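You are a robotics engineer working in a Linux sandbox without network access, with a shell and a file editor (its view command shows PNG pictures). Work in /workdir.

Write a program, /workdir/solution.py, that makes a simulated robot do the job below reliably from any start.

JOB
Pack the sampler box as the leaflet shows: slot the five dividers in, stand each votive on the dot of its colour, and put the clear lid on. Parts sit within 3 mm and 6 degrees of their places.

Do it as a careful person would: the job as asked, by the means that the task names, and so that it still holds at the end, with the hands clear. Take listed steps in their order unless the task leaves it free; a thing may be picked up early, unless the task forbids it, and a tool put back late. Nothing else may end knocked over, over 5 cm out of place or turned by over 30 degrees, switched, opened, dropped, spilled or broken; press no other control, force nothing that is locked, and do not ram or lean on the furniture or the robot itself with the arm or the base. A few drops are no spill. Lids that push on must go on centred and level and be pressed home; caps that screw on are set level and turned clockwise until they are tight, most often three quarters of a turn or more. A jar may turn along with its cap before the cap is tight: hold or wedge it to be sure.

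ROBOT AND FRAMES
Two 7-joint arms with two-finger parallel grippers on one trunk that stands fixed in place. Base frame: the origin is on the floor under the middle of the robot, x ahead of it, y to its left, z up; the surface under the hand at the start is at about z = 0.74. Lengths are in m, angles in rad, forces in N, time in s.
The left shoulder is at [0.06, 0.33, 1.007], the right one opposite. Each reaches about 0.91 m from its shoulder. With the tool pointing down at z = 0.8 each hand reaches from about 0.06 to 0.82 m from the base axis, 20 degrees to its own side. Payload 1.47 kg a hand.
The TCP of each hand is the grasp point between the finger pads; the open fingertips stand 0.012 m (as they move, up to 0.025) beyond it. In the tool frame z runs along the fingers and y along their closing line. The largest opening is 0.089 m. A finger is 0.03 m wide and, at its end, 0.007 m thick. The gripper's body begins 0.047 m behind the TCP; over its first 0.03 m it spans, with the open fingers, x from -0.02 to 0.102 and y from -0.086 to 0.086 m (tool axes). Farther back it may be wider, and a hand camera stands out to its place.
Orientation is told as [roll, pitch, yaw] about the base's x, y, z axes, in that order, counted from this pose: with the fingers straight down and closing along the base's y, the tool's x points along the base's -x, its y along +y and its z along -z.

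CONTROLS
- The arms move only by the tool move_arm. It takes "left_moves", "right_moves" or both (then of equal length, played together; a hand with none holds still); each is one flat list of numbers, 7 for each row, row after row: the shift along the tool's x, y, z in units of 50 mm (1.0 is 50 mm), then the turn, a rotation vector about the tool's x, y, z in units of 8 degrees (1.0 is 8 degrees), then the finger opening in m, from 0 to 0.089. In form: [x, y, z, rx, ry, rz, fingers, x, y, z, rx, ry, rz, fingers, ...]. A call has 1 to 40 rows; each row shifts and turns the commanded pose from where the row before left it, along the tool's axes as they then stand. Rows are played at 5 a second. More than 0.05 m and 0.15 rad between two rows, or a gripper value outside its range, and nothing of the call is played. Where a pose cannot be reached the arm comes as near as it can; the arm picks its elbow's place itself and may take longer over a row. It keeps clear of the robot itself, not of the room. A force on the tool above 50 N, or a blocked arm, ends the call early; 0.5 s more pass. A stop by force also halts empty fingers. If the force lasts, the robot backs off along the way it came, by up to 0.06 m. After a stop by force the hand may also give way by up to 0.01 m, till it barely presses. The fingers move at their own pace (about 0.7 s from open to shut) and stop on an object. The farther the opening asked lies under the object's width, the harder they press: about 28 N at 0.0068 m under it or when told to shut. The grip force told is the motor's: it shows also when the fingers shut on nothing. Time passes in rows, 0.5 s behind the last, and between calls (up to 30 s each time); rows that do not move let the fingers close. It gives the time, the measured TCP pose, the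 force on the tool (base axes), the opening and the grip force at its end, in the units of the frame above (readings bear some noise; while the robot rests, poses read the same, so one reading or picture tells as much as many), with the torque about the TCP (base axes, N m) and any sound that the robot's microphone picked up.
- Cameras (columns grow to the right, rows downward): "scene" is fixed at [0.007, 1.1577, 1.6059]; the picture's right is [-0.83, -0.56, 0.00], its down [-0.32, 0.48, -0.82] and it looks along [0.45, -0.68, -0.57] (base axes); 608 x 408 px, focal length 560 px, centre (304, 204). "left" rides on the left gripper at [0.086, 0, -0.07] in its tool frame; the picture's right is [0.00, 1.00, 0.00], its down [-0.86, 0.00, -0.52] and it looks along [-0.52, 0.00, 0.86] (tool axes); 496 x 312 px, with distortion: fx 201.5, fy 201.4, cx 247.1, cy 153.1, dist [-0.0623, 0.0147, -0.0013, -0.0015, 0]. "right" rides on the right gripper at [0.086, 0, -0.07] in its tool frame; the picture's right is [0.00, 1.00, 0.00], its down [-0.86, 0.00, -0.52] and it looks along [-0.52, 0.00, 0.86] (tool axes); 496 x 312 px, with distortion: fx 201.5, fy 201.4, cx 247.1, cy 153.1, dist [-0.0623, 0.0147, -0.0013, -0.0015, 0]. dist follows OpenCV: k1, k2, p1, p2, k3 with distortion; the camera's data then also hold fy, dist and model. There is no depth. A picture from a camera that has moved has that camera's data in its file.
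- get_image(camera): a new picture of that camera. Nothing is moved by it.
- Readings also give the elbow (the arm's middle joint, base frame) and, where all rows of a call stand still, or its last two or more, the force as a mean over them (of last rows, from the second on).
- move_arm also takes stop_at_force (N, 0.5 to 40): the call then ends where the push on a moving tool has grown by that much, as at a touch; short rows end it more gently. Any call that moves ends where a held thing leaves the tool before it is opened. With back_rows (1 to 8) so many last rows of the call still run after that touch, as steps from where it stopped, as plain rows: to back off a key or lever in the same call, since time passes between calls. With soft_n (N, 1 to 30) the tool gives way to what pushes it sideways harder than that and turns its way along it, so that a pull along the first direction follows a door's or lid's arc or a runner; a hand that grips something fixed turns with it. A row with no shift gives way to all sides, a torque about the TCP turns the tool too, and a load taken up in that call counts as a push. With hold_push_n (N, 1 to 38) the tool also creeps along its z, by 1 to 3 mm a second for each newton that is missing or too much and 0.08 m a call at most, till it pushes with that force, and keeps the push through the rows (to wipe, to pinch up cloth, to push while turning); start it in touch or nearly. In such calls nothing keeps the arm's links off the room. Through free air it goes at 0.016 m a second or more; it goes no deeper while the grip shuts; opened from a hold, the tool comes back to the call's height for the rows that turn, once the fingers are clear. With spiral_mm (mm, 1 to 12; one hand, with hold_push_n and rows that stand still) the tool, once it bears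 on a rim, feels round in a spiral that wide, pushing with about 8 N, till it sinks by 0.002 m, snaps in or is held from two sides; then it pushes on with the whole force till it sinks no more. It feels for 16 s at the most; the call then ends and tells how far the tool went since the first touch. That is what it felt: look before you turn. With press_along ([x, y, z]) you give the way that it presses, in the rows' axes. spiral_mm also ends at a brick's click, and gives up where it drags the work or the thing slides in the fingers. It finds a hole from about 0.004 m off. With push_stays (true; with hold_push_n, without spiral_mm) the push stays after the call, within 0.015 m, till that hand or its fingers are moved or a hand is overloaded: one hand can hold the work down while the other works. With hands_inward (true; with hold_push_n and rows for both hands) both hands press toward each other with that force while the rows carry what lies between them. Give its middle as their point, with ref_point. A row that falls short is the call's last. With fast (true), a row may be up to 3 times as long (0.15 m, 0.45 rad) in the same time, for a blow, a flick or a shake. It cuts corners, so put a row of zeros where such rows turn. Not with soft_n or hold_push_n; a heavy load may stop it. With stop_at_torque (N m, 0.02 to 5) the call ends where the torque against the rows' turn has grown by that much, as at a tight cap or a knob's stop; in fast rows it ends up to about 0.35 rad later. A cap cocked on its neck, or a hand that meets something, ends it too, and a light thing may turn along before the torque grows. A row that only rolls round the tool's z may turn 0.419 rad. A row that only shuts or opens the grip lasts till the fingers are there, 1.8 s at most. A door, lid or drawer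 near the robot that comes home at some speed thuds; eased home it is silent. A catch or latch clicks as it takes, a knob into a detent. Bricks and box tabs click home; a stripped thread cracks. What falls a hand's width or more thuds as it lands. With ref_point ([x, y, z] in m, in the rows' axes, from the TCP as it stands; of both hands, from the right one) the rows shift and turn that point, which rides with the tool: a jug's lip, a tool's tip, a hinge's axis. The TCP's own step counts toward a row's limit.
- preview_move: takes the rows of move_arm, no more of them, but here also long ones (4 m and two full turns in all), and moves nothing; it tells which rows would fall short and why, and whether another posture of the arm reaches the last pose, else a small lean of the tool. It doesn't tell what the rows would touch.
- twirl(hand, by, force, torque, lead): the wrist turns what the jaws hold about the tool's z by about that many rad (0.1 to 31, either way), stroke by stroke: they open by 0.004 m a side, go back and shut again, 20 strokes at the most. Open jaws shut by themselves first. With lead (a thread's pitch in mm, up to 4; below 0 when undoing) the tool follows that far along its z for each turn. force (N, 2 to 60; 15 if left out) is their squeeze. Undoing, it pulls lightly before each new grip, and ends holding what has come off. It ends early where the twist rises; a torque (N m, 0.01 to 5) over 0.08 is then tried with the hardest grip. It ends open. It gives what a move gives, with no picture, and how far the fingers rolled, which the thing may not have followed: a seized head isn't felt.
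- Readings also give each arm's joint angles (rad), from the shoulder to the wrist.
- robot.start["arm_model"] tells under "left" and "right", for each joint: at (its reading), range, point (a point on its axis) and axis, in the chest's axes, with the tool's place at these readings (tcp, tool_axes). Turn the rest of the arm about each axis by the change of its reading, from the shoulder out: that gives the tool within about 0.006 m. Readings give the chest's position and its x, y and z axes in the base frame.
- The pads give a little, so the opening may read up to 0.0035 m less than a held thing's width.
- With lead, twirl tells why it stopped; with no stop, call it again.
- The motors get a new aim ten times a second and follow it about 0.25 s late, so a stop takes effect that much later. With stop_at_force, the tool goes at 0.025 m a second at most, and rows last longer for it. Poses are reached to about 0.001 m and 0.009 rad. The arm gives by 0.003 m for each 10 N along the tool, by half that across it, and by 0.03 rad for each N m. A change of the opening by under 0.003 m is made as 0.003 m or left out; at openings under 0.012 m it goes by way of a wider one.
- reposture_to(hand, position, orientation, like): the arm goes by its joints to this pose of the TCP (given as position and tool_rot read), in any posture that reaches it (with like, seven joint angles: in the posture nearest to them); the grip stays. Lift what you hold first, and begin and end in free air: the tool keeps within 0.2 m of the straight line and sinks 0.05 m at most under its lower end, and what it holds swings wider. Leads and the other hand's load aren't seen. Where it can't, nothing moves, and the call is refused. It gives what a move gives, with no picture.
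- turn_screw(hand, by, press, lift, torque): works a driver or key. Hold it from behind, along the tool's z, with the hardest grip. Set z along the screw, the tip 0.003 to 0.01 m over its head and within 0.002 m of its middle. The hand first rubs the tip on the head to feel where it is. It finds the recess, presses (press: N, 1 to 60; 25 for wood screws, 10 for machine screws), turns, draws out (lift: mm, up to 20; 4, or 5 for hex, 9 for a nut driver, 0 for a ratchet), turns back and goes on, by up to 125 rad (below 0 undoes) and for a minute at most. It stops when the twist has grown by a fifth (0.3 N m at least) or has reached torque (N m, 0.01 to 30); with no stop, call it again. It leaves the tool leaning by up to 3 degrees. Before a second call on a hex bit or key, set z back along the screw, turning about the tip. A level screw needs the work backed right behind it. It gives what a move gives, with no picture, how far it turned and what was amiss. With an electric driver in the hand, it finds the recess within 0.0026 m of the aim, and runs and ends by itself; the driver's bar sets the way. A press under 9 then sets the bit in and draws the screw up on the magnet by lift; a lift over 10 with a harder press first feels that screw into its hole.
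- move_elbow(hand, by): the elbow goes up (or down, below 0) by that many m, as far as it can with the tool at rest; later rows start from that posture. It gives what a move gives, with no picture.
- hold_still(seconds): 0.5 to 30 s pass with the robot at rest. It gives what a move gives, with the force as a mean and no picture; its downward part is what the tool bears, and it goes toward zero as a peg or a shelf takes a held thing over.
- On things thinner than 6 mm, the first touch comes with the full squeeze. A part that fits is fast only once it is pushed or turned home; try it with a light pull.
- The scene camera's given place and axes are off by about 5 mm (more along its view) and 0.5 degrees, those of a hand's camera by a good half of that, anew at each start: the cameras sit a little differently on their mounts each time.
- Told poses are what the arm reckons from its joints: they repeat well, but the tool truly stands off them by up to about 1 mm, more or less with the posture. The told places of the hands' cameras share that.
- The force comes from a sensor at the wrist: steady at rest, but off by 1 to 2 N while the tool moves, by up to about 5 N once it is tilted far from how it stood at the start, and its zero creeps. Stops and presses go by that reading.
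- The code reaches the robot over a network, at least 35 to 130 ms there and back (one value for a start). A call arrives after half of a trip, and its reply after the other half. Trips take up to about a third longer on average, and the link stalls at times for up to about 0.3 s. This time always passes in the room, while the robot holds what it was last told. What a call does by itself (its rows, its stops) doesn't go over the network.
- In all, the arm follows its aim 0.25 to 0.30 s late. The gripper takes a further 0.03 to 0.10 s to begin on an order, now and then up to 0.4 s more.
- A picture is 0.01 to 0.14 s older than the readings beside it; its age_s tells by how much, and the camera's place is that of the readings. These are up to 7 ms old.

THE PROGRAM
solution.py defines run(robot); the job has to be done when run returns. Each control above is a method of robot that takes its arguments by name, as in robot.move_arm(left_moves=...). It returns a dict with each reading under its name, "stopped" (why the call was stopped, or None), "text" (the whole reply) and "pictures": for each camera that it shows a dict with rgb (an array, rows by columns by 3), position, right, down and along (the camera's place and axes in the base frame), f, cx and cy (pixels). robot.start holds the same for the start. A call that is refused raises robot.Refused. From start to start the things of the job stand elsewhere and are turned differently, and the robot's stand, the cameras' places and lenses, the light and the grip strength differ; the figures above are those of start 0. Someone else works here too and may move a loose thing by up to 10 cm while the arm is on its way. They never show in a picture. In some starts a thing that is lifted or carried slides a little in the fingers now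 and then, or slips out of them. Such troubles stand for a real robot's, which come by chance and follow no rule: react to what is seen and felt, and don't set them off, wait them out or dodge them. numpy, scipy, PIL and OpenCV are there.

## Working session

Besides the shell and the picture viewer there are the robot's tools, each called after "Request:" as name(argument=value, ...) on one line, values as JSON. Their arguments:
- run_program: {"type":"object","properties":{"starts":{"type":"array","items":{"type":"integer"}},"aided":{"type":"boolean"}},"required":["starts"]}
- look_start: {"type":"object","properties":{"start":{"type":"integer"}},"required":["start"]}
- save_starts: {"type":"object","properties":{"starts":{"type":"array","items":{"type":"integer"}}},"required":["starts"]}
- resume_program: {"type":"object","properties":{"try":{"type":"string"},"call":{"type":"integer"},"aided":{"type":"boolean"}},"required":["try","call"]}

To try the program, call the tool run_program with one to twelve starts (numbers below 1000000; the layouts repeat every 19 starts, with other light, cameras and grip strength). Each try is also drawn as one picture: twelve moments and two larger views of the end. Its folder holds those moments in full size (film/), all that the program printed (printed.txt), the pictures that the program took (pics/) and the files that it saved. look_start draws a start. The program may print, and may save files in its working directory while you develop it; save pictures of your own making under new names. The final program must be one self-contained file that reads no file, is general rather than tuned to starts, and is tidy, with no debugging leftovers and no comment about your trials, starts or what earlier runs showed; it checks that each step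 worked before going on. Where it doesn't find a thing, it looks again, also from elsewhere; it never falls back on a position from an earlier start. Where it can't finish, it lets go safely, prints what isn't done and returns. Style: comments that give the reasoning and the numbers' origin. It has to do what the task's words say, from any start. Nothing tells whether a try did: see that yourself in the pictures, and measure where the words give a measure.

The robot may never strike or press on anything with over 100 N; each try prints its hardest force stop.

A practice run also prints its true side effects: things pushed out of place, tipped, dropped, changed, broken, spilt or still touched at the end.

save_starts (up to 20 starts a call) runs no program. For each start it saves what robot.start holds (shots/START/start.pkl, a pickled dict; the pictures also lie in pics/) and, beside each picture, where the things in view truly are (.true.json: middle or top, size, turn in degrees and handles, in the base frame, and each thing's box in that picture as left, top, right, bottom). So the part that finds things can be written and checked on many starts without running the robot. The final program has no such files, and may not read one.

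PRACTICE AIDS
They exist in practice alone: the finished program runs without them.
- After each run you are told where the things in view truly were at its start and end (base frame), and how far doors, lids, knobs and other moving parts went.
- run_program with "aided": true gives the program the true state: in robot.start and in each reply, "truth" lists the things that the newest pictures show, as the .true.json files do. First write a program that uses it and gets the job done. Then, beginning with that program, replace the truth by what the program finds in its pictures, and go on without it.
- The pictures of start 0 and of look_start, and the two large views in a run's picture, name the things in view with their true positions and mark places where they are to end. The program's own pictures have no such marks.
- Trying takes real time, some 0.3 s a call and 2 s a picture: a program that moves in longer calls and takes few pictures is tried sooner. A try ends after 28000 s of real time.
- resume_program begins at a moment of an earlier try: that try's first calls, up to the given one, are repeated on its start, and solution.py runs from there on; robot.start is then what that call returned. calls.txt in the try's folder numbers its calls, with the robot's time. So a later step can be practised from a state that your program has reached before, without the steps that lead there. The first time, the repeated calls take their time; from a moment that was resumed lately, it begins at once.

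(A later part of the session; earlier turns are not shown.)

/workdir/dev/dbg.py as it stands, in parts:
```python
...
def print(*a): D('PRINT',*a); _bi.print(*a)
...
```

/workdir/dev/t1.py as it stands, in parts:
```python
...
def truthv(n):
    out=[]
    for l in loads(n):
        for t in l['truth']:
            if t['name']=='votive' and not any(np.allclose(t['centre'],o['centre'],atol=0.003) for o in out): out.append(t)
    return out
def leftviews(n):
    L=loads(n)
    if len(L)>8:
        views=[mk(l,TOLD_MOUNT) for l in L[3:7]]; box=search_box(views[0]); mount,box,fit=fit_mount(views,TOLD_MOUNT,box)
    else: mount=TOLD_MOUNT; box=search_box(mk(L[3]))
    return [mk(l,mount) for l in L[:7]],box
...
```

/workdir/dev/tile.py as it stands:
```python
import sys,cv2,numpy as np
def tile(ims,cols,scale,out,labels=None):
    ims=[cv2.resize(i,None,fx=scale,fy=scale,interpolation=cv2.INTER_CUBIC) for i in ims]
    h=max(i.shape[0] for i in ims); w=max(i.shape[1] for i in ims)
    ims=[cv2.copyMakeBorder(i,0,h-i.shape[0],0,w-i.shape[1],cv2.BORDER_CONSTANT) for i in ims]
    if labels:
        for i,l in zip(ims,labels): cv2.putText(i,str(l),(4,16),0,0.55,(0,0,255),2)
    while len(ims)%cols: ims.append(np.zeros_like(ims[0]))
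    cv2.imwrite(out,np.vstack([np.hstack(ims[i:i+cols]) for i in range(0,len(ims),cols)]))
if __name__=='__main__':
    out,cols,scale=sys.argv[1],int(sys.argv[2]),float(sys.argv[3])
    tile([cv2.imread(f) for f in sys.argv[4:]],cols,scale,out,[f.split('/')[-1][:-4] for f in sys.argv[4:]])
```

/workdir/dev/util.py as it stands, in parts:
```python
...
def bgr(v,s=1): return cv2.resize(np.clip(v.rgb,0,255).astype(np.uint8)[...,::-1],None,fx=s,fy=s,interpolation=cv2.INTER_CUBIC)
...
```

```bash
cd /workdir/dev; cat parts/20_view.py
```

```text
# ------------------------------------------------------------------------ pictures
# Hue (degrees) and least saturation of each paint once the table is made grey. The
# pale boards reach hue 43 at saturation 0.47, and a blue wall reaches saturation 0.3.
PAINTS = {"red": (-18, 10, 0.45), "yellow": (41, 70, 0.50), "green": (72, 160, 0.28),
          "blue": (200, 238, 0.38), "purple": (250, 315, 0.24)}
COLOURS = list(PAINTS) + ["white"]


def camera_pose(picture):
    axes = np.array([picture["right"], picture["down"], picture["along"]], float).T
    return Pose(picture["position"], Rotation.from_matrix(axes).as_matrix())


class View:
    """One picture of a hand camera, with what is needed to measure in it."""

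    def __init__(self, picture, tool, mount, opening, tint):
        self.rgb = np.asarray(picture["rgb"], np.float32)
        self.tool, self.camera = tool, tool @ mount
        self.focal = np.array([picture["f"], picture.get("fy", picture["f"])])
        self.centre = np.array([picture["cx"], picture["cy"]])
        self.dist = np.array(picture.get("dist", np.zeros(5)), float)
        self.size = np.array(self.rgb.shape[1::-1])
        self.clear = np.ones(self.rgb.shape[:2], np.float32)
        self.clear[-22:] = 0          # the gripper's housing shows along the lower edge
        self.clear = self.without([tool @ block_corners(*block) for block in finger_blocks(opening)]).clear
        self.balanced = cv2.GaussianBlur(self.rgb, (0, 0), 0.8) / np.float32(tint * 255)
        hue, self.saturation, self.value = cv2.split(
            cv2.cvtColor(self.balanced, cv2.COLOR_RGB2HSV))
        self.hue = (hue + 40) % 360 - 40
        self.masks = self.colour_masks()

    def without(self, hulls):
        """This view with the convex things with these corner points masked out."""
        hidden = np.zeros(self.clear.shape, np.uint8)
        for corners in hulls:
            if np.min((corners - self.camera.p) @ self.camera.R[:, 2]) > 0.005:
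                outline = cv2.convexHull(np.round(self.project(corners)).astype(np.int32))
                cv2.fillConvexPoly(hidden, outline, 1)
        view = copy.copy(self)
        view.clear = self.clear * (1 - cv2.dilate(hidden, np.ones((5, 5), np.uint8)))
        return view

    def colour_masks(self):
        hue, saturation, value = self.hue, self.saturation, self.value
        masks = {name: (hue > low) & (hue < high) & (saturation > least) & (value > 0.2)
                 for name, (low, high, least) in PAINTS.items()}
        # White wax takes on some tan from the boards, so this mask is wide and holds
        # the table as well: white things are told by their edges and their brightness.
        masks["white"] = (saturation < 0.24) & (value > 0.4)
        least = self.balanced.min(2)
        around = cv2.medianBlur(np.uint8(np.clip(least[::4, ::4], 0, 1) * 255), 31) / np.float32(255)
        masks["bright"] = masks["white"] & (least > 1.12 * cv2.resize(around, least.shape[::-1]))
        masks["brown"] = (hue > 6) & (hue < 31) & (saturation > 0.2)
        masks["brass"] = (hue > 33) & (hue < 60) & (saturation > 0.56)
        return {name: mask.astype(np.float32) for name, mask in masks.items()}

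    def distortion(self, x, y):
        k1, k2, p1, p2, k3 = self.dist
        r2 = x * x + y * y
        return (1 + r2 * (k1 + r2 * (k2 + r2 * k3)),
                2 * p1 * x * y + p2 * (r2 + 2 * x * x), p1 * (r2 + 2 * y * y) + 2 * p2 * x * y)

    def project(self, points):
        q = (np.asarray(points, float) - self.camera.p) @ self.camera.R
        depth = np.maximum(q[..., 2], 1e-3)
        x, y = np.clip(q[..., 0] / depth, -2, 2), np.clip(q[..., 1] / depth, -2, 2)
        gain, dx, dy = self.distortion(x, y)
        return np.stack([x * gain + dx, y * gain + dy], -1) * self.focal + self.centre

    def rays(self, pixels):
        seen = (np.asarray(pixels, float) - self.centre) / self.focal
        x, y = seen[..., 0], seen[..., 1]
        for _ in range(8):
            gain, dx, dy = self.distortion(x, y)
            x, y = (seen[..., 0] - dx) / gain, (seen[..., 1] - dy) / gain
        return unit(np.stack([x, y, np.ones_like(x)], -1) @ self.camera.R.T)

    def on_level(self, pixels, z):
        rays = self.rays(pixels)
        return self.camera.p + rays * ((z - self.camera.p[2]) / np.minimum(rays[..., 2:], -1e-3))

    def sample(self, image, pixels, how=cv2.INTER_LINEAR):
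        """The image at these pixels (an array of any shape); 0 outside of it."""
        pixels = np.asarray(pixels, np.float32)
        flat = pixels.reshape(-1, pixels.shape[-2], 2)
        values = cv2.remap(image, flat, None, how, borderMode=cv2.BORDER_CONSTANT)
        return values.reshape(pixels.shape[:-1] + image.shape[2:])

    def sees(self, pixels):
        inside = np.all((pixels > 3) & (pixels < self.size - 4), axis=-1)
        return inside & (self.sample(self.clear, pixels) > 0.99)


class Chart:
    """A level grid over part of the table, onto which pictures are rectified."""

    def __init__(self, low, high, step):
        self.low, self.step = np.array(low[:2], float), step
        self.xy = np.stack(np.meshgrid(np.arange(low[0], high[0], step),
                                       np.arange(low[1], high[1], step), indexing="ij"), -1)

    def points(self, z):
        return np.dstack([self.xy, np.full(self.xy.shape[:2], z)])

    def shifted(self, image, by):
        """The image's value at each grid point plus by."""
        move = np.float32([[1, 0, by[1] / self.step], [0, 1, by[0] / self.step]])
        return cv2.warpAffine(image, move, image.shape[1::-1],
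                              flags=cv2.INTER_LINEAR | cv2.WARP_INVERSE_MAP)


# -------------------------------------------------------------------- edge fitting
class Edges:
    """Points on a model's edges, the edges' directions, and a way out of the thing.

    inside names the mask that must hold just within the edge; with brighter, the
    inside must be the lighter side; shown leaves out points that are hidden.
    """

    def __init__(self, points, along, outward, inside=None, brighter=False, shown=True):
        self.points = np.asarray(points, float)
        self.along = np.broadcast_to(along, self.points.shape)
        self.outward = np.broadcast_to(outward, self.points.shape)
        self.inside, self.brighter, self.shown = inside, brighter, shown


def find_edges(view, edges, reach):
    """Search across each model point, up to reach pixels, for the strongest edge.

    Gives the pixels found, the normals, which points are in view and which were found.
    """
    pixels = view.project(edges.points)
    normal = unit(view.project(edges.points + 1e-4 * edges.along) - pixels)[:, ::-1] * [1, -1]
    outward = view.project(edges.points + 1e-4 * edges.outward) - pixels
    normal *= np.where(np.sum(normal * outward, 1) < 0, -1, 1)[:, None]
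    step, pad = 0.25, 8
    offsets = np.arange(-round(reach / step) - pad, round(reach / step) + pad + 1) * step
    across = pixels[:, None] + offsets[:, None] * normal[:, None]
    slope = ndimage.gaussian_filter1d(view.sample(view.rgb, across, cv2.INTER_CUBIC),
                                      0.7 / step, axis=1, order=1) / step
    # Blue tells white card from tan wood best.
    strength = -1.5 * slope[..., 2] if edges.brighter else np.linalg.norm(slope, axis=2)
    peak = (strength >= np.roll(strength, 1, 1)) & (strength > np.roll(strength, -1, 1))
    peak &= np.abs(offsets) <= reach
    if edges.inside:
        within = view.sample(view.masks[edges.inside], across - 2.5 * normal[:, None])
        peak &= within > 0.4
    # Of two edges the nearer wins, unless the other is much the stronger.
    merit = np.where(peak, np.minimum(strength, 40) / (1 + (offsets / reach) ** 2), 0)
    best = np.clip(merit.argmax(1), 1, len(offsets) - 2)
    before, top, after = (strength[np.arange(len(best)), best + k] for k in (-1, 0, 1))
    fine = np.clip(0.5 * (before - after) / np.minimum(before - 2 * top + after, -1e-6), -1, 1)
    found = pixels + (offsets[best] + fine * step)[:, None] * normal
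    in_view = view.sees(pixels) & edges.shown
    # Picture grain gives slopes of up to 3 grey levels a pixel.
    return found, normal, in_view, in_view & (merit.max(1) > 0) & (top > 4) & view.sees(found)


class Fit:
    """Fit the numbers x of model(x, view), a list of Edges, to some views.

    spread tells how far each number may lie from its first guess. Afterwards support
    is the share of the visible model points that lie on an edge, count their number,
    and doubt the standard error of each number.
    """

    def __init__(self, views, model, guess, spread, reaches=(6, 4, 2.5, 2)):
        guess, spread = np.array(guess, float), np.array(spread, float)
        self.x = guess.copy()
        for reach in reaches:
            matches = [[np.concatenate(part) for part in
                        zip(*(find_edges(view, edges, reach) for edges in model(self.x, view)))]
                       for view in views]

            def misfit(x):
                parts = []
                for view, (found, normal, _, good) in zip(views, matches):
                    points = np.concatenate([edges.points for edges in model(x, view)])
                    parts.append(np.sum((view.project(points) - found) * normal, 1)[good])
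                return np.concatenate(parts)

            error = misfit(self.x)
            slopes = np.stack([(misfit(self.x + step) - error) / 1e-5
                               for step in 1e-5 * np.eye(len(guess))], 1)
            change = np.zeros(len(guess))
            for width in np.geomspace(reach, 0.2 * reach, 6):
                # Cauchy weights; an edge is good to about a third of a pixel.
                weight = 9 / (1 + ((error + slopes @ change) / width) ** 2) ** 2
                normal_matrix = slopes.T @ (slopes * weight[:, None]) + np.diag(spread ** -2)
                change = np.linalg.solve(normal_matrix, (guess - self.x) / spread ** 2
                                         - slopes.T @ (weight * error))
            self.x = self.x + change
        self.count = int(np.sum(np.abs(misfit(self.x)) < 0.8))
        self.support = self.count / max(sum(match[2].sum() for match in matches), 1)
        self.doubt = np.sqrt(np.diag(np.linalg.inv(normal_matrix)))
```

```bash
cd /workdir/dev; cat parts/30_box.py
```

```text
# ------------------------------------------------------------------ seeing the box
def cell_point(box, index, z):
    return box @ np.r_[CELLS[index][0], z]


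def slot_pose(box, index):
    """Where a divider belongs: the middle of its top edge, with x along it."""
    middle, angle, _ = SLOTS[index]
    return box @ flat_pose(*middle, angle, FLOOR + DIVIDER_HIGH)


def box_edges(box, view, filled=()):
    """The rims of the free dots and the box's outline as this view sees it."""
    circle = ring(20) @ box.R.T
    edges = [Edges(cell_point(box, index, FLOOR) + DOT_RADIUS * circle,
                   np.cross(UP, circle), circle, colour)
             for index, (_, colour) in enumerate(CELLS) if index not in filled]
    eye = box.inverse() @ view.camera.p
    for axis, sign in itertools.product((0, 1), (-1, 1)):
        out, along = sign * np.eye(3)[axis], np.eye(3)[1 - axis]
        # Of the rim, the ledge and the foot, the outermost in the picture is the outline.
        half, z = max([(RIM_HALF, RIM), (BASE_HALF, LEDGE), (BASE_HALF, TABLE)],
                      key=lambda edge: (edge[0][axis] - eye @ out) / (eye[2] - edge[1]))
        middle, span = out * half[axis] + z * UP, along * (half[1 - axis] - 0.008)
        edges.append(Edges(box @ line_points(middle - span, middle + span, 24),
                           box.R @ along, box.R @ out, "brown"))
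    return edges


def fit_box(views, box, filled=()):
    fit = Fit(views, lambda x, view: box_edges(flat_pose(*x), view, filled),
              [*box.p[:2], box.yaw], [0.01, 0.01, 0.1])
    return flat_pose(*fit.x), fit


def search_box(view, filled=()):
    """The box's rough pose by its colour pattern (dots, or the tops of votives), or None."""
    chart = Chart([0.25, -0.45], [0.9, 0.45], 0.004)
    layers = {}
    for z in (FLOOR, FLOOR + VOTIVE_HIGH):
        pixels = view.project(chart.points(z))
        for colour in PAINTS:
            layers[colour, z] = cv2.blur(view.sample(view.masks[colour] * view.clear, pixels), (4, 4))
    brown = view.sample(view.masks["brown"], view.project(chart.points(RIM)))
    rim = block_corners([-0.05, -0.082], [0.05, 0.082]).tolist() + [[-0.108, 0], [0.108, 0]]
    best, box = 6.5, None         # of 10 coloured cells and 2 for the brown walls
    for yaw in np.arange(0, 2 * np.pi if filled else np.pi, np.radians(3)):
        axes = turn_z(yaw)[:2, :2]
        score = sum(chart.shifted(layers[colour, FLOOR + VOTIVE_HIGH * (index in filled)], axes @ xy)
                    for index, (xy, colour) in enumerate(CELLS) if colour != "white")
        score += sum(chart.shifted(brown, axes @ xy) for xy in rim) / 3
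        if score.max() > best:
            best = score.max()
            box = flat_pose(*chart.xy[np.unravel_index(score.argmax(), score.shape)], yaw)
    return box


def fit_mount(views, mount, box):
    """The camera's true place on the hand, from views of the empty box from several sides."""
    def model(x, view):
        view.camera = view.tool @ mount.nudged(x[3:])
        return box_edges(flat_pose(*x[:3]), view)

    # The task puts the mount's error at about 3 mm and 0.3 degrees.
    fit = Fit(views, model, [*box.p[:2], box.yaw, 0, 0, 0, 0, 0, 0],
              [0.01, 0.01, 0.1] + [0.003] * 3 + [0.005] * 3, (7, 5, 3, 2, 2))
    return mount.nudged(fit.x[3:]), flat_pose(*fit.x[:3]), fit


# ------------------------------------------------------------- seeing the dividers
NOTCH = 0.0056                    # width of a notch's or a groove's funnel at its mouth
CORNER = 0.003                    # the lower corners are rounded by about this much


def divider_hull(pose, length):
    return pose @ block_corners([-length / 2, -DIVIDER_THICK / 2, -DIVIDER_HIGH],
                                [length / 2, DIVIDER_THICK / 2, 0.0])


def divider_edges(pose, length, eye):
    """The sides and the ends of a divider's bright top face, as seen from eye.

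    pose is that face's middle, with x along it and z up. Seen from beyond an end and in
    line with it, the end's face is as bright as the top, so its lower corner is the edge.
    """
    cuts = [-PITCH, 0.0, PITCH] if length == LONG else []
    stops = [-length / 2] + [c + side * NOTCH / 2 for c in cuts for side in (-1, 1)] + [length / 2]
    x_axis, y_axis = pose.R.T[:2]
    edges = []
    for side in (-1, 1):
        y = side * DIVIDER_THICK / 2
        points = [line_points([start + 0.002, y, 0], [end - 0.002, y, 0], int((end - start) / 0.004))
                  for start, end in zip(stops[::2], stops[1::2])]
        edges.append(Edges(pose @ np.concatenate(points), x_axis, side * y_axis, brighter=True))
    for side, ends in ((-1, stops[::2]), (1, stops[1::2])):
        points = []
        for x in ends:
            face_on = abs(x) == length / 2 and side * eye[0] > length / 2 and abs(eye[1]) < 0.008
            z = -(DIVIDER_HIGH - CORNER) * face_on
            points.append(line_points([x, -0.0007, z], [x, 0.0007, z], 4))
        edges.append(Edges(pose @ np.concatenate(points), y_axis, side * x_axis, brighter=True))
    return edges


def fit_divider(views, pose, length, spread, reaches=(4, 3, 2, 2)):
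    fit = Fit(views, lambda x, view: divider_edges(pose.nudged(x), length, pose.inverse() @ view.camera.p),
              np.zeros(6), spread, reaches)
    return pose.nudged(fit.x), fit


def search_dividers(view, near, z=BOARD + DIVIDER_HIGH):
    """Rough (pose, length) of the standing dividers whose top edge at height z is in view."""
    chart = Chart(near[:2] - 0.24, near[:2] + 0.24, 0.0013)
    pixels = view.project(chart.points(z))
    light = np.log(view.sample(view.balanced[..., 2].copy(), pixels) + 0.05)
    pale = ((view.sample(view.saturation, pixels) < 0.27) & view.sees(pixels)).astype(np.float32)
    step, middle, found = chart.step, (len(light) - 1) / 2, []
    for yaw in np.arange(0, np.pi, np.radians(1.5)):
        spin = cv2.getRotationMatrix2D((middle, middle), -np.degrees(yaw), 1)
        turned, allowed = (cv2.warpAffine(layer, spin, layer.shape) for layer in (light, pale))
        # How much whiter (0 to 1) a point is than the ground 4 mm to either side.
        ground = np.maximum(np.roll(turned, 3, 1), np.roll(turned, -3, 1))
        ridge = cv2.dilate(np.clip((turned - ground) / 0.15, 0, 1) * allowed, np.ones((1, 2)))
        total = cv2.blur(ridge, (1, round(SHORT / step)), borderType=cv2.BORDER_CONSTANT)
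        for i, j in np.argwhere((total > 0.6) & (total == cv2.dilate(total, np.ones((71, 11))))):
            # Lay both lengths along the line: the right one covers the ridge and no more.
            cover = {length: np.convolve(ridge[:, j] - 0.4, np.ones(round(length / step)), "same")
                     for length in (SHORT, LONG)}
            length = max(cover, key=lambda key: cover[key].max())
            place = (np.array([cover[length].argmax(), j - 0.5, middle]) - middle) * step
            pose = flat_pose(*(chart.low + middle * step), yaw, z) @ Pose(place)
            found.append((cover[length].max(), pose, length))
    dividers = []
    for _, pose, length in sorted(found, key=lambda item: -item[0]):
        if not any(np.all(np.abs(other.inverse() @ pose.p)[:2] < [0.12, 0.012]) for other, _ in dividers):
            dividers.append((pose, length))
    return dividers
```

```bash
cd /workdir/dev; cat parts/40_votive.py; cat parts/50_arm.py
```

```text
# -------------------------------------------------------------- seeing the votives
def axes_along(axis, hint=(1.0, 0.1, 0.0)):
    """Axes whose z is this axis and whose x points toward the hint."""
    x = unit(hint - axis * (axis @ hint))
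    return np.c_[x, np.cross(axis, x), axis]


class Votive:
    """A votive's colour, its middle, and its axis, which points to the wick."""

    def __init__(self, colour, middle, axis=UP):
        self.colour, self.middle, self.axis = colour, np.array(middle, float), np.array(axis, float)

    def moved(self, pose):
        return Votive(self.colour, pose @ self.middle, pose.R @ self.axis)

    @property
    def top(self):
        return self.middle + self.axis * VOTIVE_HIGH / 2

    @property
    def upright(self):
        return self.axis[2] > np.cos(0.2)

    def rings(self, count, heights, hint=(1.0, 0.1, 0.0)):
        frame = Pose(self.middle, axes_along(self.axis, hint))
        return np.concatenate([frame @ (VOTIVE_RADIUS * ring(count) + z * UP) for z in heights])

    def hull(self):
        return self.rings(16, (-VOTIVE_HIGH / 2, VOTIVE_HIGH / 2))

    def cloud(self):
        return np.r_[self.rings(32, np.linspace(-0.5, 0.5, 6) * VOTIVE_HIGH), [self.top + WICK * self.axis]]

    def edges(self, view):
        """The outline: two tangents, and of each end's rim the arc that joins them."""
        to_eye = view.camera.p - self.middle
        axes = axes_along(self.axis, to_eye)
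        touch = min(VOTIVE_RADIUS / (to_eye @ axes[:, 0]), 1.0)     # cosine of the tangents' place
        circle = ring(28)
        outward = circle @ axes.T
        edges = []
        for end in (-1, 1):
            face_shows = end * (to_eye @ self.axis) > VOTIVE_HIGH / 2
            shown = circle[:, 0] <= touch if face_shows else circle[:, 0] > touch
            points = self.middle + VOTIVE_RADIUS * outward + end * self.axis * VOTIVE_HIGH / 2
            edges.append(Edges(points, np.cross(self.axis, outward), unit(points - self.middle),
                               self.colour, shown=shown))
        side_shows = np.linalg.norm(np.cross(unit(to_eye), self.axis)) > 0.25
        for side in (-1, 1):
            out = axes @ [touch, side * np.sqrt(1 - touch ** 2), 0]
            middle, span = self.middle + VOTIVE_RADIUS * out, self.axis * VOTIVE_HIGH / 2
            edges.append(Edges(line_points(middle - span, middle + span, 8), self.axis, out,
                               self.colour, shown=side_shows))
        return edges


def in_front(view, votive, others):
    """The view without those of the other votives that could hide this one."""
    distance = np.linalg.norm(votive.middle - view.camera.p)
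    return view.without([other.hull() for other in others
                         if 0.02 < np.linalg.norm(other.middle - votive.middle) < 0.2
                         and np.linalg.norm(other.middle - view.camera.p) < distance])


def fit_votive(views, guess, spread, error=0.008):
    """Fit a votive's place and axis; spread is for x, y, z and two angles of tilt."""
    axes = axes_along(guess.axis)

    def votive(x):
        return Votive(guess.colour, guess.middle + x[:3], unit(axes @ [x[3], x[4], 1.0]))

    nearest = min(np.linalg.norm(view.camera.p - guess.middle) for view in views)
    reach = max(error * views[0].focal[0] / nearest, 2.0)
    fit = Fit(views, lambda x, view: votive(x).edges(view), np.zeros(5), spread,
              [*np.geomspace(reach, 2.0, 4)])
    return votive(fit.x), fit


STANDING = [0.01, 0.01, 0.004, 1e-6, 1e-6]
TOPPLED = [0.01, 0.01, 0.005, 0.5, 0.5]


def fit_any_votive(views, colour, place):
    """The best fit of a votive near this place, standing or toppled in any direction."""
    best = fit_votive(views, Votive(colour, [*place[:2], TABLE + 0.029]), STANDING)
    if best[1].support > 0.85:
        return best
    # A toppled votive lies flat or leans on something: 70 degrees is near enough to both.
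    for direction in ring(8):
        guess = Votive(colour, [*place[:2], TABLE + 0.024], unit(direction + 0.36 * UP))
        votive, fit = fit_votive(views, guess, TOPPLED)
        if fit.support > best[1].support + (0.1 if best[0].upright else 0.0) and not votive.upright:
            best = votive, fit
    return best


def votive_hints(views, chart):
    """(colour, place) of the patches that could be votives, the likeliest first.

    Whether it stands or lies, a votive fills a disc at 28 mm above the table.
    """
    points = chart.points(TABLE + 0.028)
    pixels = [view.project(points) for view in views]
    seen = [view.sees(p) for view, p in zip(views, pixels)]
    hints = []
    for colour in COLOURS:
        mask = "bright" if colour == "white" else colour
        share = sum(view.sample(view.masks[mask], p) * s for view, p, s in zip(views, pixels, seen))
        share = ndimage.gaussian_filter(share / np.maximum(sum(seen), 1), 0.011 / chart.step)
        peaks = (share > 0.35) & (share == ndimage.maximum_filter(share, round(0.03 / chart.step)))
        hints += [(share[i, j] - (colour == "white"), colour, points[i, j]) for i, j in np.argwhere(peaks)]
    return [hint[1:] for hint in sorted(hints, key=lambda hint: -hint[0])]


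# -------------------------------------------------------------------------- motion
# From the arm's model: the lengths from shoulder to elbow and on to the wrist, the angle
# by which the forearm's axis dips under that second line, and where the wrist's middle
# lies from the TCP. Of the full span of 0.649 m the last 15 mm are left unused, since an
# arm that is almost straight is slow and coarse.
UPPER_ARM, FOREARM, FOREARM_DIP = 0.2977, 0.3512, 0.2225
WRIST_BACK, WRIST_SIDE, ARM_SPAN = 0.247, 0.076, 0.634
# The last joint ends at 3.05 rad, and beyond 2.45 rad the arm swings its elbow out
# to spare it, which could bring the forearm to the wall beside the table.
MOST_TWIST = 2.45
CARRY_HEIGHT = TABLE + 0.135      # of the TCP: a held votive then clears the others' wicks


class Arm:
    """One arm with its camera.

    The tool's orientation is planned as a lean from the vertical and a twist about
    it. Twist 0 has the camera on the side away from the shoulder, which is the middle
    of the last joint's range; paths never twist through the half turn.
    """

    def __init__(self, robot, side, tint):
        self.robot, self.side, self.tint = robot, side, tint
        start = robot.start
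        model = start["arm_model"][side]
        chest = Pose(start["chest position"], np.array(start["chest axes"]).T)
        self.shoulder = chest @ model["point"][0]
        self.first_joint_sense = np.sign(model["axis"][0][2])
        self.last_joint_sense = -np.sign(np.dot(model["axis"][6], model["tool_axes"][2]))
        self.reading = start
        # The commanded pose, from which rows count. The camera's place has less noise
        # than the tool's reading.
        self.aim = camera_pose(start["pictures"][side]) @ TOLD_MOUNT.inverse()
        self.opening = WIDE_OPEN
        self.mount = TOLD_MOUNT

    @property
    def pose(self):
        turned = Rotation.from_euler("xyz", self.reading[self.side + "_tool_rot"])
        return Pose(self.reading[self.side + "_position"], turned.as_matrix() @ TOOL_DOWN)

    @property
    def width(self):
        return self.reading[self.side + "_grip_width"]

    @property
    def joints(self):
        return self.reading[self.side + "_joint angles"]

    def bearing(self, point):
        return np.arctan2(point[1] - self.shoulder[1], point[0] - self.shoulder[0])

    def posed(self, point, twist=0.0, lean=0.0):
        """The tool at a point with this twist, leaning away from the shoulder."""
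        bearing = self.bearing(point)
        return Pose(point, turn(lean * heading(bearing - np.pi / 2))
                    @ turn_z(bearing + np.pi + twist) @ TOOL_DOWN)

    def posture(self, pose):
        """With the elbow up: the span from shoulder to wrist, the wrist's bend, the twist."""
        along = pose.R[:, 2]
        flange = forearm = pose.p - WRIST_BACK * along - self.shoulder
        for _ in range(4):
            side = unit(forearm - along * (forearm @ along))
            wrist = flange - WRIST_SIDE * side
            span, out = np.linalg.norm(wrist), unit(wrist)
            dip = FOREARM_DIP + np.arccos(np.clip(
                (span ** 2 + FOREARM ** 2 - UPPER_ARM ** 2) / (2 * span * FOREARM), -1, 1))
            forearm = np.cos(dip) * out - np.sin(dip) * unit(UP - out * out[2])
        twist = np.arctan2(np.cross(pose.R[:, 0], side) @ along, pose.R[:, 0] @ side)
        return span, np.arccos(np.clip(forearm @ along, -1, 1)) * np.sign(side @ out), twist

    def reaches(self, pose):
        # A wrist that is nearly straight swings wildly for a small turn of the tool.
        span, bend, twist = self.posture(pose)
        return 0.22 < span < ARM_SPAN and bend > 0.35 and abs(twist) < MOST_TWIST

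    def path(self, start, goal, step, turn_step):
        """Poses along a straight line, with the twist kept within the last joint's range."""
        twist0, twist1 = self.posture(start)[2], self.posture(goal)[2]
        lean0, lean1 = (Rotation.from_matrix(turn_between(-UP, pose.R[:, 2])).as_rotvec()
                        for pose in (start, goal))
        joint = self.last_joint_sense * self.joints[6]
        if start is self.aim:
            twist0 = joint + wrap(twist0 - joint)
        yaw0, yaw1 = (Pose(R=turn(-lean) @ pose.R).yaw for pose, lean in ((start, lean0), (goal, lean1)))
        swing = twist1 - twist0 + wrap(yaw1 - yaw0 - twist1 + twist0)
        size = max(np.linalg.norm(goal.p - start.p) / step,
                   (abs(swing) + np.linalg.norm(lean1 - lean0)) / turn_step)
        # Starting and ending at half speed keeps the load from jerking in the fingers.
        pace = np.r_[0.5, np.ones(int(size)), 0.5] if size > 0.5 else np.ones(1)
        return [Pose(start.p + share * (goal.p - start.p),
                     turn(lean0 + share * (lean1 - lean0)) @ turn_z(yaw0 + share * swing)
                     @ turn_z(np.pi) @ TOOL_DOWN)
                for share in np.cumsum(pace) / pace.sum()]

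    def play(self, poses, **options):
        """Send the poses as rows. Gives the reason if the call was stopped."""
        for first in range(0, len(poses), 40):
            rows = []
            for pose in poses[first:first + 40]:
                step = self.aim.step_to(pose)
                rows += [*step[:3] / 0.05, *step[3:] / np.radians(8), self.opening]
                self.aim = pose
            self.reading = self.robot.move_arm(**{self.side + "_moves": [float(v) for v in rows]}, **options)
            miss = self.aim.step_to(self.pose)
            if (self.reading["stopped"] or np.linalg.norm(miss[:3]) > 0.004
                    or np.linalg.norm(miss[3:]) > 0.03):
                self.aim = self.pose  # as the robot itself does after a stop
                return self.reading["stopped"] or "fell short"
            # The pose is reached in steps of 1 mm, so only part of a miss is a true offset.
            self.aim = self.aim.nudged(0.3 * miss)
        return None

    def move(self, *goals, step=0.04, turn_step=0.14):
        """Go through free air by way of these poses and come to rest."""
        poses = [self.aim]
        for goal in goals:
            poses += self.path(poses[-1], goal, step, turn_step)
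        stopped = self.play(poses[1:] + poses[-1:])
        if stopped:
            raise Trouble(f"the {self.side} arm: {stopped}")

    def reposture(self, goal):
        """Go by the joints to a high pose, into the plain posture with the elbow up.

        Left to itself the elbow drifts, and the first joint may then run into its end.
        """
        like = [self.first_joint_sense * self.bearing(goal.p), 0.2, 0.0, 1.7, 0.0, 1.2,
                self.last_joint_sense * self.posture(goal)[2]]
        try:
            self.reading = self.robot.reposture_to(
                hand=self.side, position=goal.p.tolist(), like=[float(q) for q in like],
                orientation=Rotation.from_matrix(goal.R @ TOOL_DOWN).as_euler("xyz").tolist())
        except self.robot.Refused:
            return self.move(goal)
        self.aim = self.pose if self.reading["stopped"] else goal

    def travel(self, goal, height=CARRY_HEIGHT):
        """Up to a safe height, across, and down to the goal."""
        if np.linalg.norm((goal.p - self.aim.p)[:2]) < 0.01 and self.aim.R[:, 0] @ goal.R[:, 0] > 0.995:
            return self.move(goal)
        self.move(*[pose.at_height(height) for pose in (self.aim, goal) if pose.p[2] < height - 0.002], goal)

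    def feel(self, goal, force, step=0.005):
        """Go slowly toward the goal. True if something was met on the way."""
        stopped = self.play(self.path(self.aim, goal, step, 0.03), stop_at_force=force)
        if stopped and "as was asked" not in stopped:
            raise Trouble(f"the {self.side} arm: {stopped}")
        return bool(stopped)

    def grip(self, opening):
        self.opening = opening
        self.play([self.aim] * 2)
        return self.width

    def look(self):
        picture = self.robot.get_image(camera=self.side)["pictures"][self.side]
        tool = camera_pose(picture) @ TOLD_MOUNT.inverse()
        return View(picture, tool, self.mount, self.width, self.tint)

    def viewpoint(self, target, distance, twist, lean=0.0, slant=0.35):
        """A pose that shows the target, slant rad from the tool's z toward the fingers.

        The fingers hide what lies beyond 0.65 rad. The tool leans more if it has to.
        """
        for extra in np.arange(0, 0.9, 0.05):
            axes = self.posed(target, twist, lean + extra).R
            ray = axes @ [-np.sin(slant), 0, np.cos(slant)]
            pose = Pose(target - distance * ray - axes @ self.mount.p, axes)
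            if pose.p[2] < CARRY_HEIGHT:
                pose = pose.shifted(ray * (CARRY_HEIGHT - pose.p[2]) / ray[2])
            if self.reaches(pose):
                return pose
        return None


def table_tint(picture):
    """The camera's colour cast, from the grey table, which fills much of the picture."""
    pixels = np.asarray(picture["rgb"], float)[:200].reshape(-1, 3)
    brightest, darkest = pixels.max(1), pixels.min(1)
    grey = np.median(pixels[(darkest > 0.75 * brightest) & (brightest > 90) & (brightest < 245)], axis=0)
    return grey / grey.mean()
```

```bash
cd /workdir/dev; cat dbg.py util.py exp1.py t1.py
```

```text
# ---- DEBUG
import pickle as _pk, time as _time, builtins as _bi
_LOG=[]
_OUT=open('dbg.txt','w')
def D(*a): _bi.print(*a,file=_OUT,flush=True)
def print(*a): D('PRINT',*a); _bi.print(*a)
_LAST={}
class _Spy:
    def __init__(s,r): s._r=r
    def __getattr__(s,n): return getattr(s._r,n)
    def get_image(s,**k):
        r=s._r.get_image(**k); _LAST['r']=r; return r
_look=Arm.look
def _dlook(self,*a,**k):
    v=_look(self,*a,**k)
    import inspect
    tag='/'.join(f.function for f in inspect.stack()[1:4])
    pic=_LAST['r']['pictures'][self.side]
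    _LOG.append(dict(tag=tag,side=self.side,rgb=v.rgb.astype(np.uint8),cam={k:pic[k] for k in ('f','fy','cx','cy','dist') if k in pic},tool=(v.tool.p,v.tool.R),mount=(self.mount.p,self.mount.R),width=self.width,tint=self.tint,t=self.reading['time_s'],truth=_LAST['r'].get('truth')))
    D('  [pic %d %s %s t=%.0f cpu=%.0f]'%(len(_LOG)-1,self.side,tag,self.reading['time_s'],_time.process_time()))
    return v
Arm.look=_dlook
_play=Arm.play
def _dplay(self,poses,**o):
    s=_play(self,poses,**o); r=self.reading
    m=poses[-1].step_to(self.pose)
    D('  mv %s n=%d t=%.1f p=%s miss=%s %s F=%s w=%.4f/%.0f el=%s q=%s %s %s'%(self.side[0],len(poses),r['time_s'],np.round(self.pose.p*1e3,1).tolist(),np.round(m[:3]*1e3,1).tolist(),np.round(np.degrees(m[3:]),1).tolist(),r[self.side+'_force'],self.width,r[self.side+'_grip_force'],np.round(r[self.side+'_elbow'],2).tolist(),np.round(r[self.side+'_joint angles'],1).tolist(),(s or '')[:150],[l for l in r['text'].split('\n') if 'sound' in l or 'heard' in l] or ''))
    return s
Arm.play=_dplay
def P(pose): return '(%.1f %.1f %.1f | %.2f %.2f %.2f)'%(*pose.p*1e3,*np.degrees(Rotation.from_matrix(pose.R).as_euler('xyz')))
def F(fit): return 'sup %.2f n %d doubt %s'%(fit.support,fit.count,np.round(fit.doubt*1e3,2).tolist())
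_run=run
def run(robot):
    t=_time.process_time()
    try: _run(_Spy(robot))
    finally:
        _pk.dump(_LOG,open('log.pkl','wb')); D('cpu',_time.process_time()-t)
import sys,glob,pickle,json; sys.path.insert(0,'/workdir/dev')
from lib import *
from tile import tile
np.set_printoptions(suppress=True,linewidth=200,precision=4)
CAM=dict(f=201.5,fy=201.4,cx=247.1,cy=153.1,dist=[-0.0623,0.0147,-0.0013,-0.0015,0])
def rundir(run): return sorted(glob.glob(f'/workdir/runs/{run}*'))[0]
def load(run): return pickle.load(open(rundir(run)+'/log.pkl','rb'))
def mk(l,mount=None): return View(dict(l.get('cam',CAM),rgb=l['rgb']),Pose(*l['tool']),Pose(*l['mount']) if mount is None else mount,l['width'],l['tint'])
def P(pose): return '(%.1f %.1f %.1f | %.2f %.2f %.2f)'%(*pose.p*1e3,*np.degrees(Rotation.from_matrix(pose.R).as_euler('xyz')))
def F(fit): return 'sup %.2f n %d doubt %s'%(fit.support,fit.count,np.round(fit.doubt*1e3,2).tolist())
def bgr(v,s=1): return cv2.resize(np.clip(v.rgb,0,255).astype(np.uint8)[...,::-1],None,fx=s,fy=s,interpolation=cv2.INTER_CUBIC)
def dots(im,v,pts,s,col=(0,0,255),r=1):
    for u in v.project(np.asarray(pts).reshape(-1,3)): cv2.circle(im,tuple(np.clip(np.round((u+.5)*s-.5),-999,9999).astype(int).tolist()),r,col,-1)
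    return im
def ortho(v,frame,w,h,res):
    a,b=np.meshgrid((np.arange(int(w/res))+.5)*res-w/2,(np.arange(int(h/res))+.5)*res-h/2)
    return np.clip(v.sample(v.rgb,v.project(frame@np.dstack([a,-b,0*a])),cv2.INTER_CUBIC),0,255).astype(np.uint8)[...,::-1].copy()
NOM=Pose([0.0863,0,-0.0698],Rotation.from_euler('zyx',[90,-31.15,0],degrees=True).as_matrix())
def old(l,m):
    cam=camera_pose(l['pic']); return View(l['pic'],cam@NOM.inverse(),NOM.nudged(m),0.089,np.ones(3))
def loads(n,pre=('009','010','011')):
    for p in pre:
        g=glob.glob(f'/workdir/runs/{p}_start{n}/log.pkl')
        if g: return pickle.load(open(g[0],'rb'))
def run(robot):
    L,A=[Arm(robot,s,table_tint(robot.start['pictures'][s])) for s in ('left','right')]
    L.reposture(L.posed([0.33,0.45,1.02],-0.8,0)); D(L.reading['text'])
    A.reposture(A.viewpoint(np.array([0.58,-0.03,FLOOR]),0.36,np.pi/2,0.1)); D(A.reading['text'])
    views=[A.look()]; box=search_box(views[0]); D(P(box))
    for tw,d,lean in [(2.0,0.24,0),(0.7,0.26,0.45),(-0.7,0.2,0),(-1.9,0.24,0.3)]:
        A.move(A.viewpoint(box@[0,0,FLOOR],d,tw,lean)); views.append(A.look())
    A.mount,box,fit=fit_mount(views,A.mount,box); D('mount',np.round(fit.x[3:]*1e3,2),P(box),F(fit))
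    near=box.p+[0.02,-0.27,BOARD]
    A.move(A.viewpoint(near,0.32,-np.pi/2)); v=A.look()
    divs=[]
    for p,l in search_dividers(v,near):
        p,f=fit_divider([v],p,l,[0.003,0.003,1e-6,1e-6,1e-6,0.03])
        D(l,P(p),F(f))
        if f.support>0.82: divs.append((p,l))
    divs.sort(key=lambda d:-d[0].p[0])
    offs=[(0,0,0),(0.0012,0,0),(0,0.001,0),(0,-0.0015,0),(0,0,0.015)]
    for k,(mid,ang,length) in enumerate(SLOTS):
        i=[i for i,d in enumerate(divs) if d[1]==length][0]; d,_=divs.pop(i)
        HOLD=Pose([0,0,tip_reach(0.003)-0.017],turn([np.pi,0,0]))
        def grasp_for(d):
            c=[d@Pose(R=turn_z(a))@HOLD.inverse() for a in (0,np.pi)]
            return min(c,key=lambda g:abs(A.posture(g)[2]+0.3))
        g=grasp_for(d); A.opening=0.008
        A.travel(g.shifted([0,0,0.06])@Pose([0.02,0,0])); v=A.look()
        d,f=fit_divider([v],d,length,[0.003,0.003,1e-4,1e-6,1e-6,0.03]); D('rack',P(d),F(f))
        g=grasp_for(d); A.move(g.shifted([0,0,0.045])); D(A.feel(g,4)); D('w',A.grip(0.0))
        v=A.look(); h,f=fit_divider([v],v.tool@HOLD,length,[0.003,0.001,0.0005,1e-6,0.005,0.01]); D('held',P(v.tool.inverse()@h),F(f))
        A.move(A.aim.shifted([0,0,0.055]),step=0.01)
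        g=grasp_for(slot_pose(box,k)); A.travel(g.shifted([0,0,0.036]))
        for it in range(3):
            v=A.look(); box,f=fit_box([v],box); D('box',P(box),F(f))
            h,f=fit_divider([v],v.tool@HOLD,length,[0.003,0.001,0.0005,1e-6,0.005,0.01]); held=v.tool.inverse()@h; D('held',P(held),F(f))
            s=slot_pose(box,k)
            if s.R[:,0]@h.R[:,0]<0: s=s@Pose(R=turn_z(np.pi))
            D('rel',P(s.inverse()@h))
            g=s@flat_pose(*offs[k])@held.inverse()
            if it<2: A.move(g.shifted([0,0,0.033]))
        D('touch',A.feel(g.shifted([0,0,-0.003]),4,0.003), 'rel',P(s.inverse()@A.pose@held)); D(A.reading['text'])
        A.look()
        A.grip(0.016); A.move(A.aim.shifted([0,0,0.07])); v=A.look()
        box,f=fit_box([v],box); D('box',P(box),F(f))
        d,f=fit_divider([v],slot_pose(box,k),length,[0.002,0.002,0.002,1e-6,0.02,0.02]); D('seat',P(slot_pose(box,k).inverse()@d),F(f))
    A.opening=0.089
    A.travel(A.viewpoint(box@[0,0,FLOOR],0.22,1.0)); A.look()
from util import *
import time
def truthv(n):
    out=[]
    for l in loads(n):
        for t in l['truth']:
            if t['name']=='votive' and not any(np.allclose(t['centre'],o['centre'],atol=0.003) for o in out): out.append(t)
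    return out
def leftviews(n):
    L=loads(n)
    if len(L)>8:
        views=[mk(l,TOLD_MOUNT) for l in L[3:7]]; box=search_box(views[0]); mount,box,fit=fit_mount(views,TOLD_MOUNT,box)
    else: mount=TOLD_MOUNT; box=search_box(mk(L[3]))
    return [mk(l,mount) for l in L[:7]],box
if __name__=='__main__':
  for n in map(int,sys.argv[1:]):
    views,box=leftviews(n); tr=truthv(n); t=time.time(); views=views[:4]
    hints=votive_hints(views,Chart([0.25,-0.1],[0.98,0.72],0.003))
    print('start',n,len(hints),len(tr))
    for c,p in hints:
        if np.all(np.abs(box.inverse()@p)[:2]<BASE_HALF): continue
        vs=[v for v in views if v.sees(v.project(p[None]))[0]]
        if not vs: continue
        v,f=fit_any_votive(vs,c,p)
        k=min(tr,key=lambda t:np.linalg.norm(np.array(t['centre'])-v.middle)); e=(v.middle-k['centre'])*1e3
        print('  ',c,len(vs),np.round(v.middle*1e3),'tilt %.0f'%np.degrees(np.arccos(v.axis[2])),'sup %.2f n %d'%(f.support,f.count),(np.round(e,1),k['tilt']) if np.linalg.norm(e)<20 else '--')
    print(time.time()-t)
```

```bash
cd /workdir/dev; cat tile.py; nproc; cat > /tmp/a.py <<'E'
from t1 import *
views,box=leftviews(2)
cv2.imwrite('/workdir/v/a.png',np.vstack([np.hstack([bgr(v,1.6) for v in views[:2]]),np.hstack([bgr(v,1.6) for v in views[2:4]])]))
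for t in truthv(2): print(t)
E
PYTHONPATH=. python3 /tmp/a.py | cut -c1-200
```

```text
import sys,cv2,numpy as np
def tile(ims,cols,scale,out,labels=None):
    ims=[cv2.resize(i,None,fx=scale,fy=scale,interpolation=cv2.INTER_CUBIC) for i in ims]
    h=max(i.shape[0] for i in ims); w=max(i.shape[1] for i in ims)
    ims=[cv2.copyMakeBorder(i,0,h-i.shape[0],0,w-i.shape[1],cv2.BORDER_CONSTANT) for i in ims]
    if labels:
        for i,l in zip(ims,labels): cv2.putText(i,str(l),(4,16),0,0.55,(0,0,255),2)
    while len(ims)%cols: ims.append(np.zeros_like(ims[0]))
    cv2.imwrite(out,np.vstack([np.hstack(ims[i:i+cols]) for i in range(0,len(ims),cols)]))
if __name__=='__main__':
    out,cols,scale=sys.argv[1],int(sys.argv[2]),float(sys.argv[3])
    tile([cv2.imread(f) for f in sys.argv[4:]],cols,scale,out,[f.split('/')[-1][:-4] for f in sys.argv[4:]])
2Traceback (most recent call last):
  File "/tmp/a.py", line 1, in <module>
    from t1 import *
  File "/workdir/dev/t1.py", line 1, in <module>
    from util import *
  File "/workdir/dev/util.py", line 2, in <module>
    from lib import *
  File "/workdir/dev/lib.py", line 14, in <module>
    import cv2
ModuleNotFoundError: No module named 'cv2'
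```

View /workdir/v/a.png

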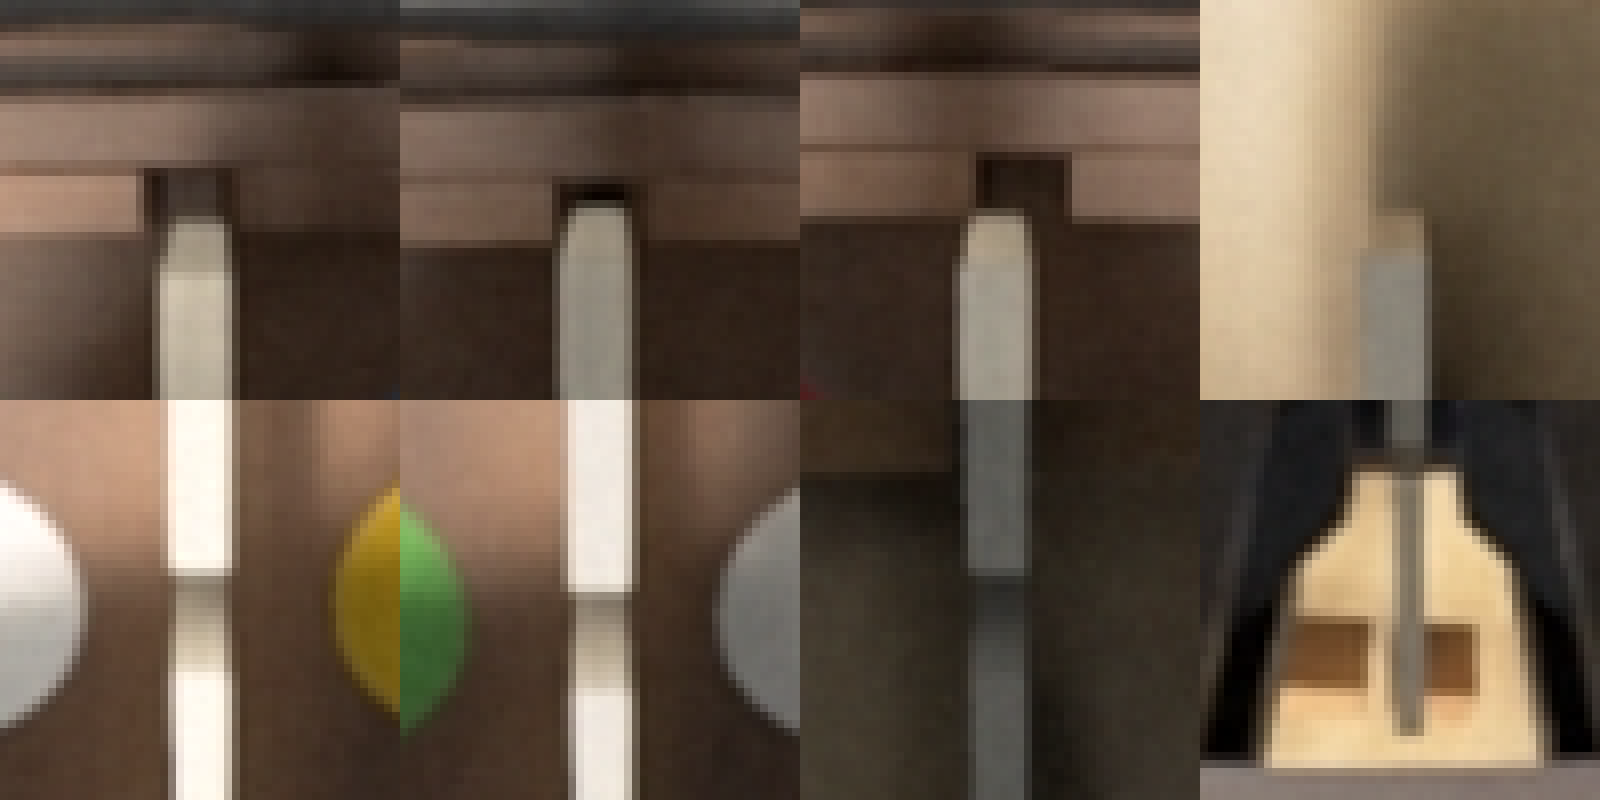

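```bash
cd /workdir/dev; echo $PYTHONPATH; cat > r.sh <<'E'
#!/bin/bash
# run a scratch script given on stdin inside dev/
cd /workdir/dev; cat > _s$$.py; OMP_NUM_THREADS=1 OPENBLAS_NUM_THREADS=1 python3 _s$$.py "$@"; rm -f _s$$.py
E
chmod +x r.sh; ./r.sh < /tmp/a.py | cut -c1-200
```

```text
{'name': 'votive', 'centre': [0.627, 0.27, 0.773], 'size': [0.038, 0.038, 0.05], 'yaw': -90.0, 'tilt': 0, 'foot_top_z': [0.748, 0.798]}
{'name': 'votive', 'centre': [0.819, 0.199, 0.769], 'size': [0.038, 0.038, 0.05], 'yaw': -85.0, 'tilt': 47, 'foot_top_z': [0.736, 0.802]}
{'name': 'votive', 'centre': [0.56, 0.203, 0.773], 'size': [0.038, 0.038, 0.05], 'yaw': -90.0, 'tilt': 0, 'foot_top_z': [0.748, 0.798]}
{'name': 'votive', 'centre': [0.694, 0.27, 0.773], 'size': [0.038, 0.038, 0.05], 'yaw': -90.0, 'tilt': 0, 'foot_top_z': [0.748, 0.798]}
{'name': 'votive', 'centre': [0.776, 0.125, 0.773], 'size': [0.038, 0.038, 0.05], 'yaw': 42.0, 'tilt': 0, 'foot_top_z': [0.748, 0.798]}
{'name': 'votive', 'centre': [0.627, 0.203, 0.773], 'size': [0.038, 0.038, 0.05], 'yaw': -90.0, 'tilt': 0, 'foot_top_z': [0.748, 0.798]}
{'name': 'votive', 'centre': [0.779, 0.263, 0.773], 'size': [0.038, 0.038, 0.05], 'yaw': 100.0, 'tilt': 0, 'foot_top_z': [0.748, 0.798]}
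{'name': 'votive', 'centre': [0.56, 0.136, 0.773], 'size': [0.038, 0.038, 0.05], 'yaw': -90.0, 'tilt': 0, 'foot_top_z': [0.748, 0.798]}
{'name': 'votive', 'centre': [0.694, 0.203, 0.773], 'size': [0.038, 0.038, 0.05], 'yaw': -90.0, 'tilt': 0, 'foot_top_z': [0.748, 0.798]}
{'name': 'votive', 'centre': [0.56, 0.27, 0.773], 'size': [0.038, 0.038, 0.05], 'yaw': -90.0, 'tilt': 0, 'foot_top_z': [0.748, 0.798]}
{'name': 'votive', 'centre': [0.627, 0.136, 0.773], 'size': [0.038, 0.038, 0.05], 'yaw': -90.0, 'tilt': 0, 'foot_top_z': [0.748, 0.798]}
{'name': 'votive', 'centre': [0.678, 0.405, 0.765], 'size': [0.038, 0.038, 0.05], 'yaw': -16.0, 'tilt': 0, 'foot_top_z': [0.74, 0.79]}
```

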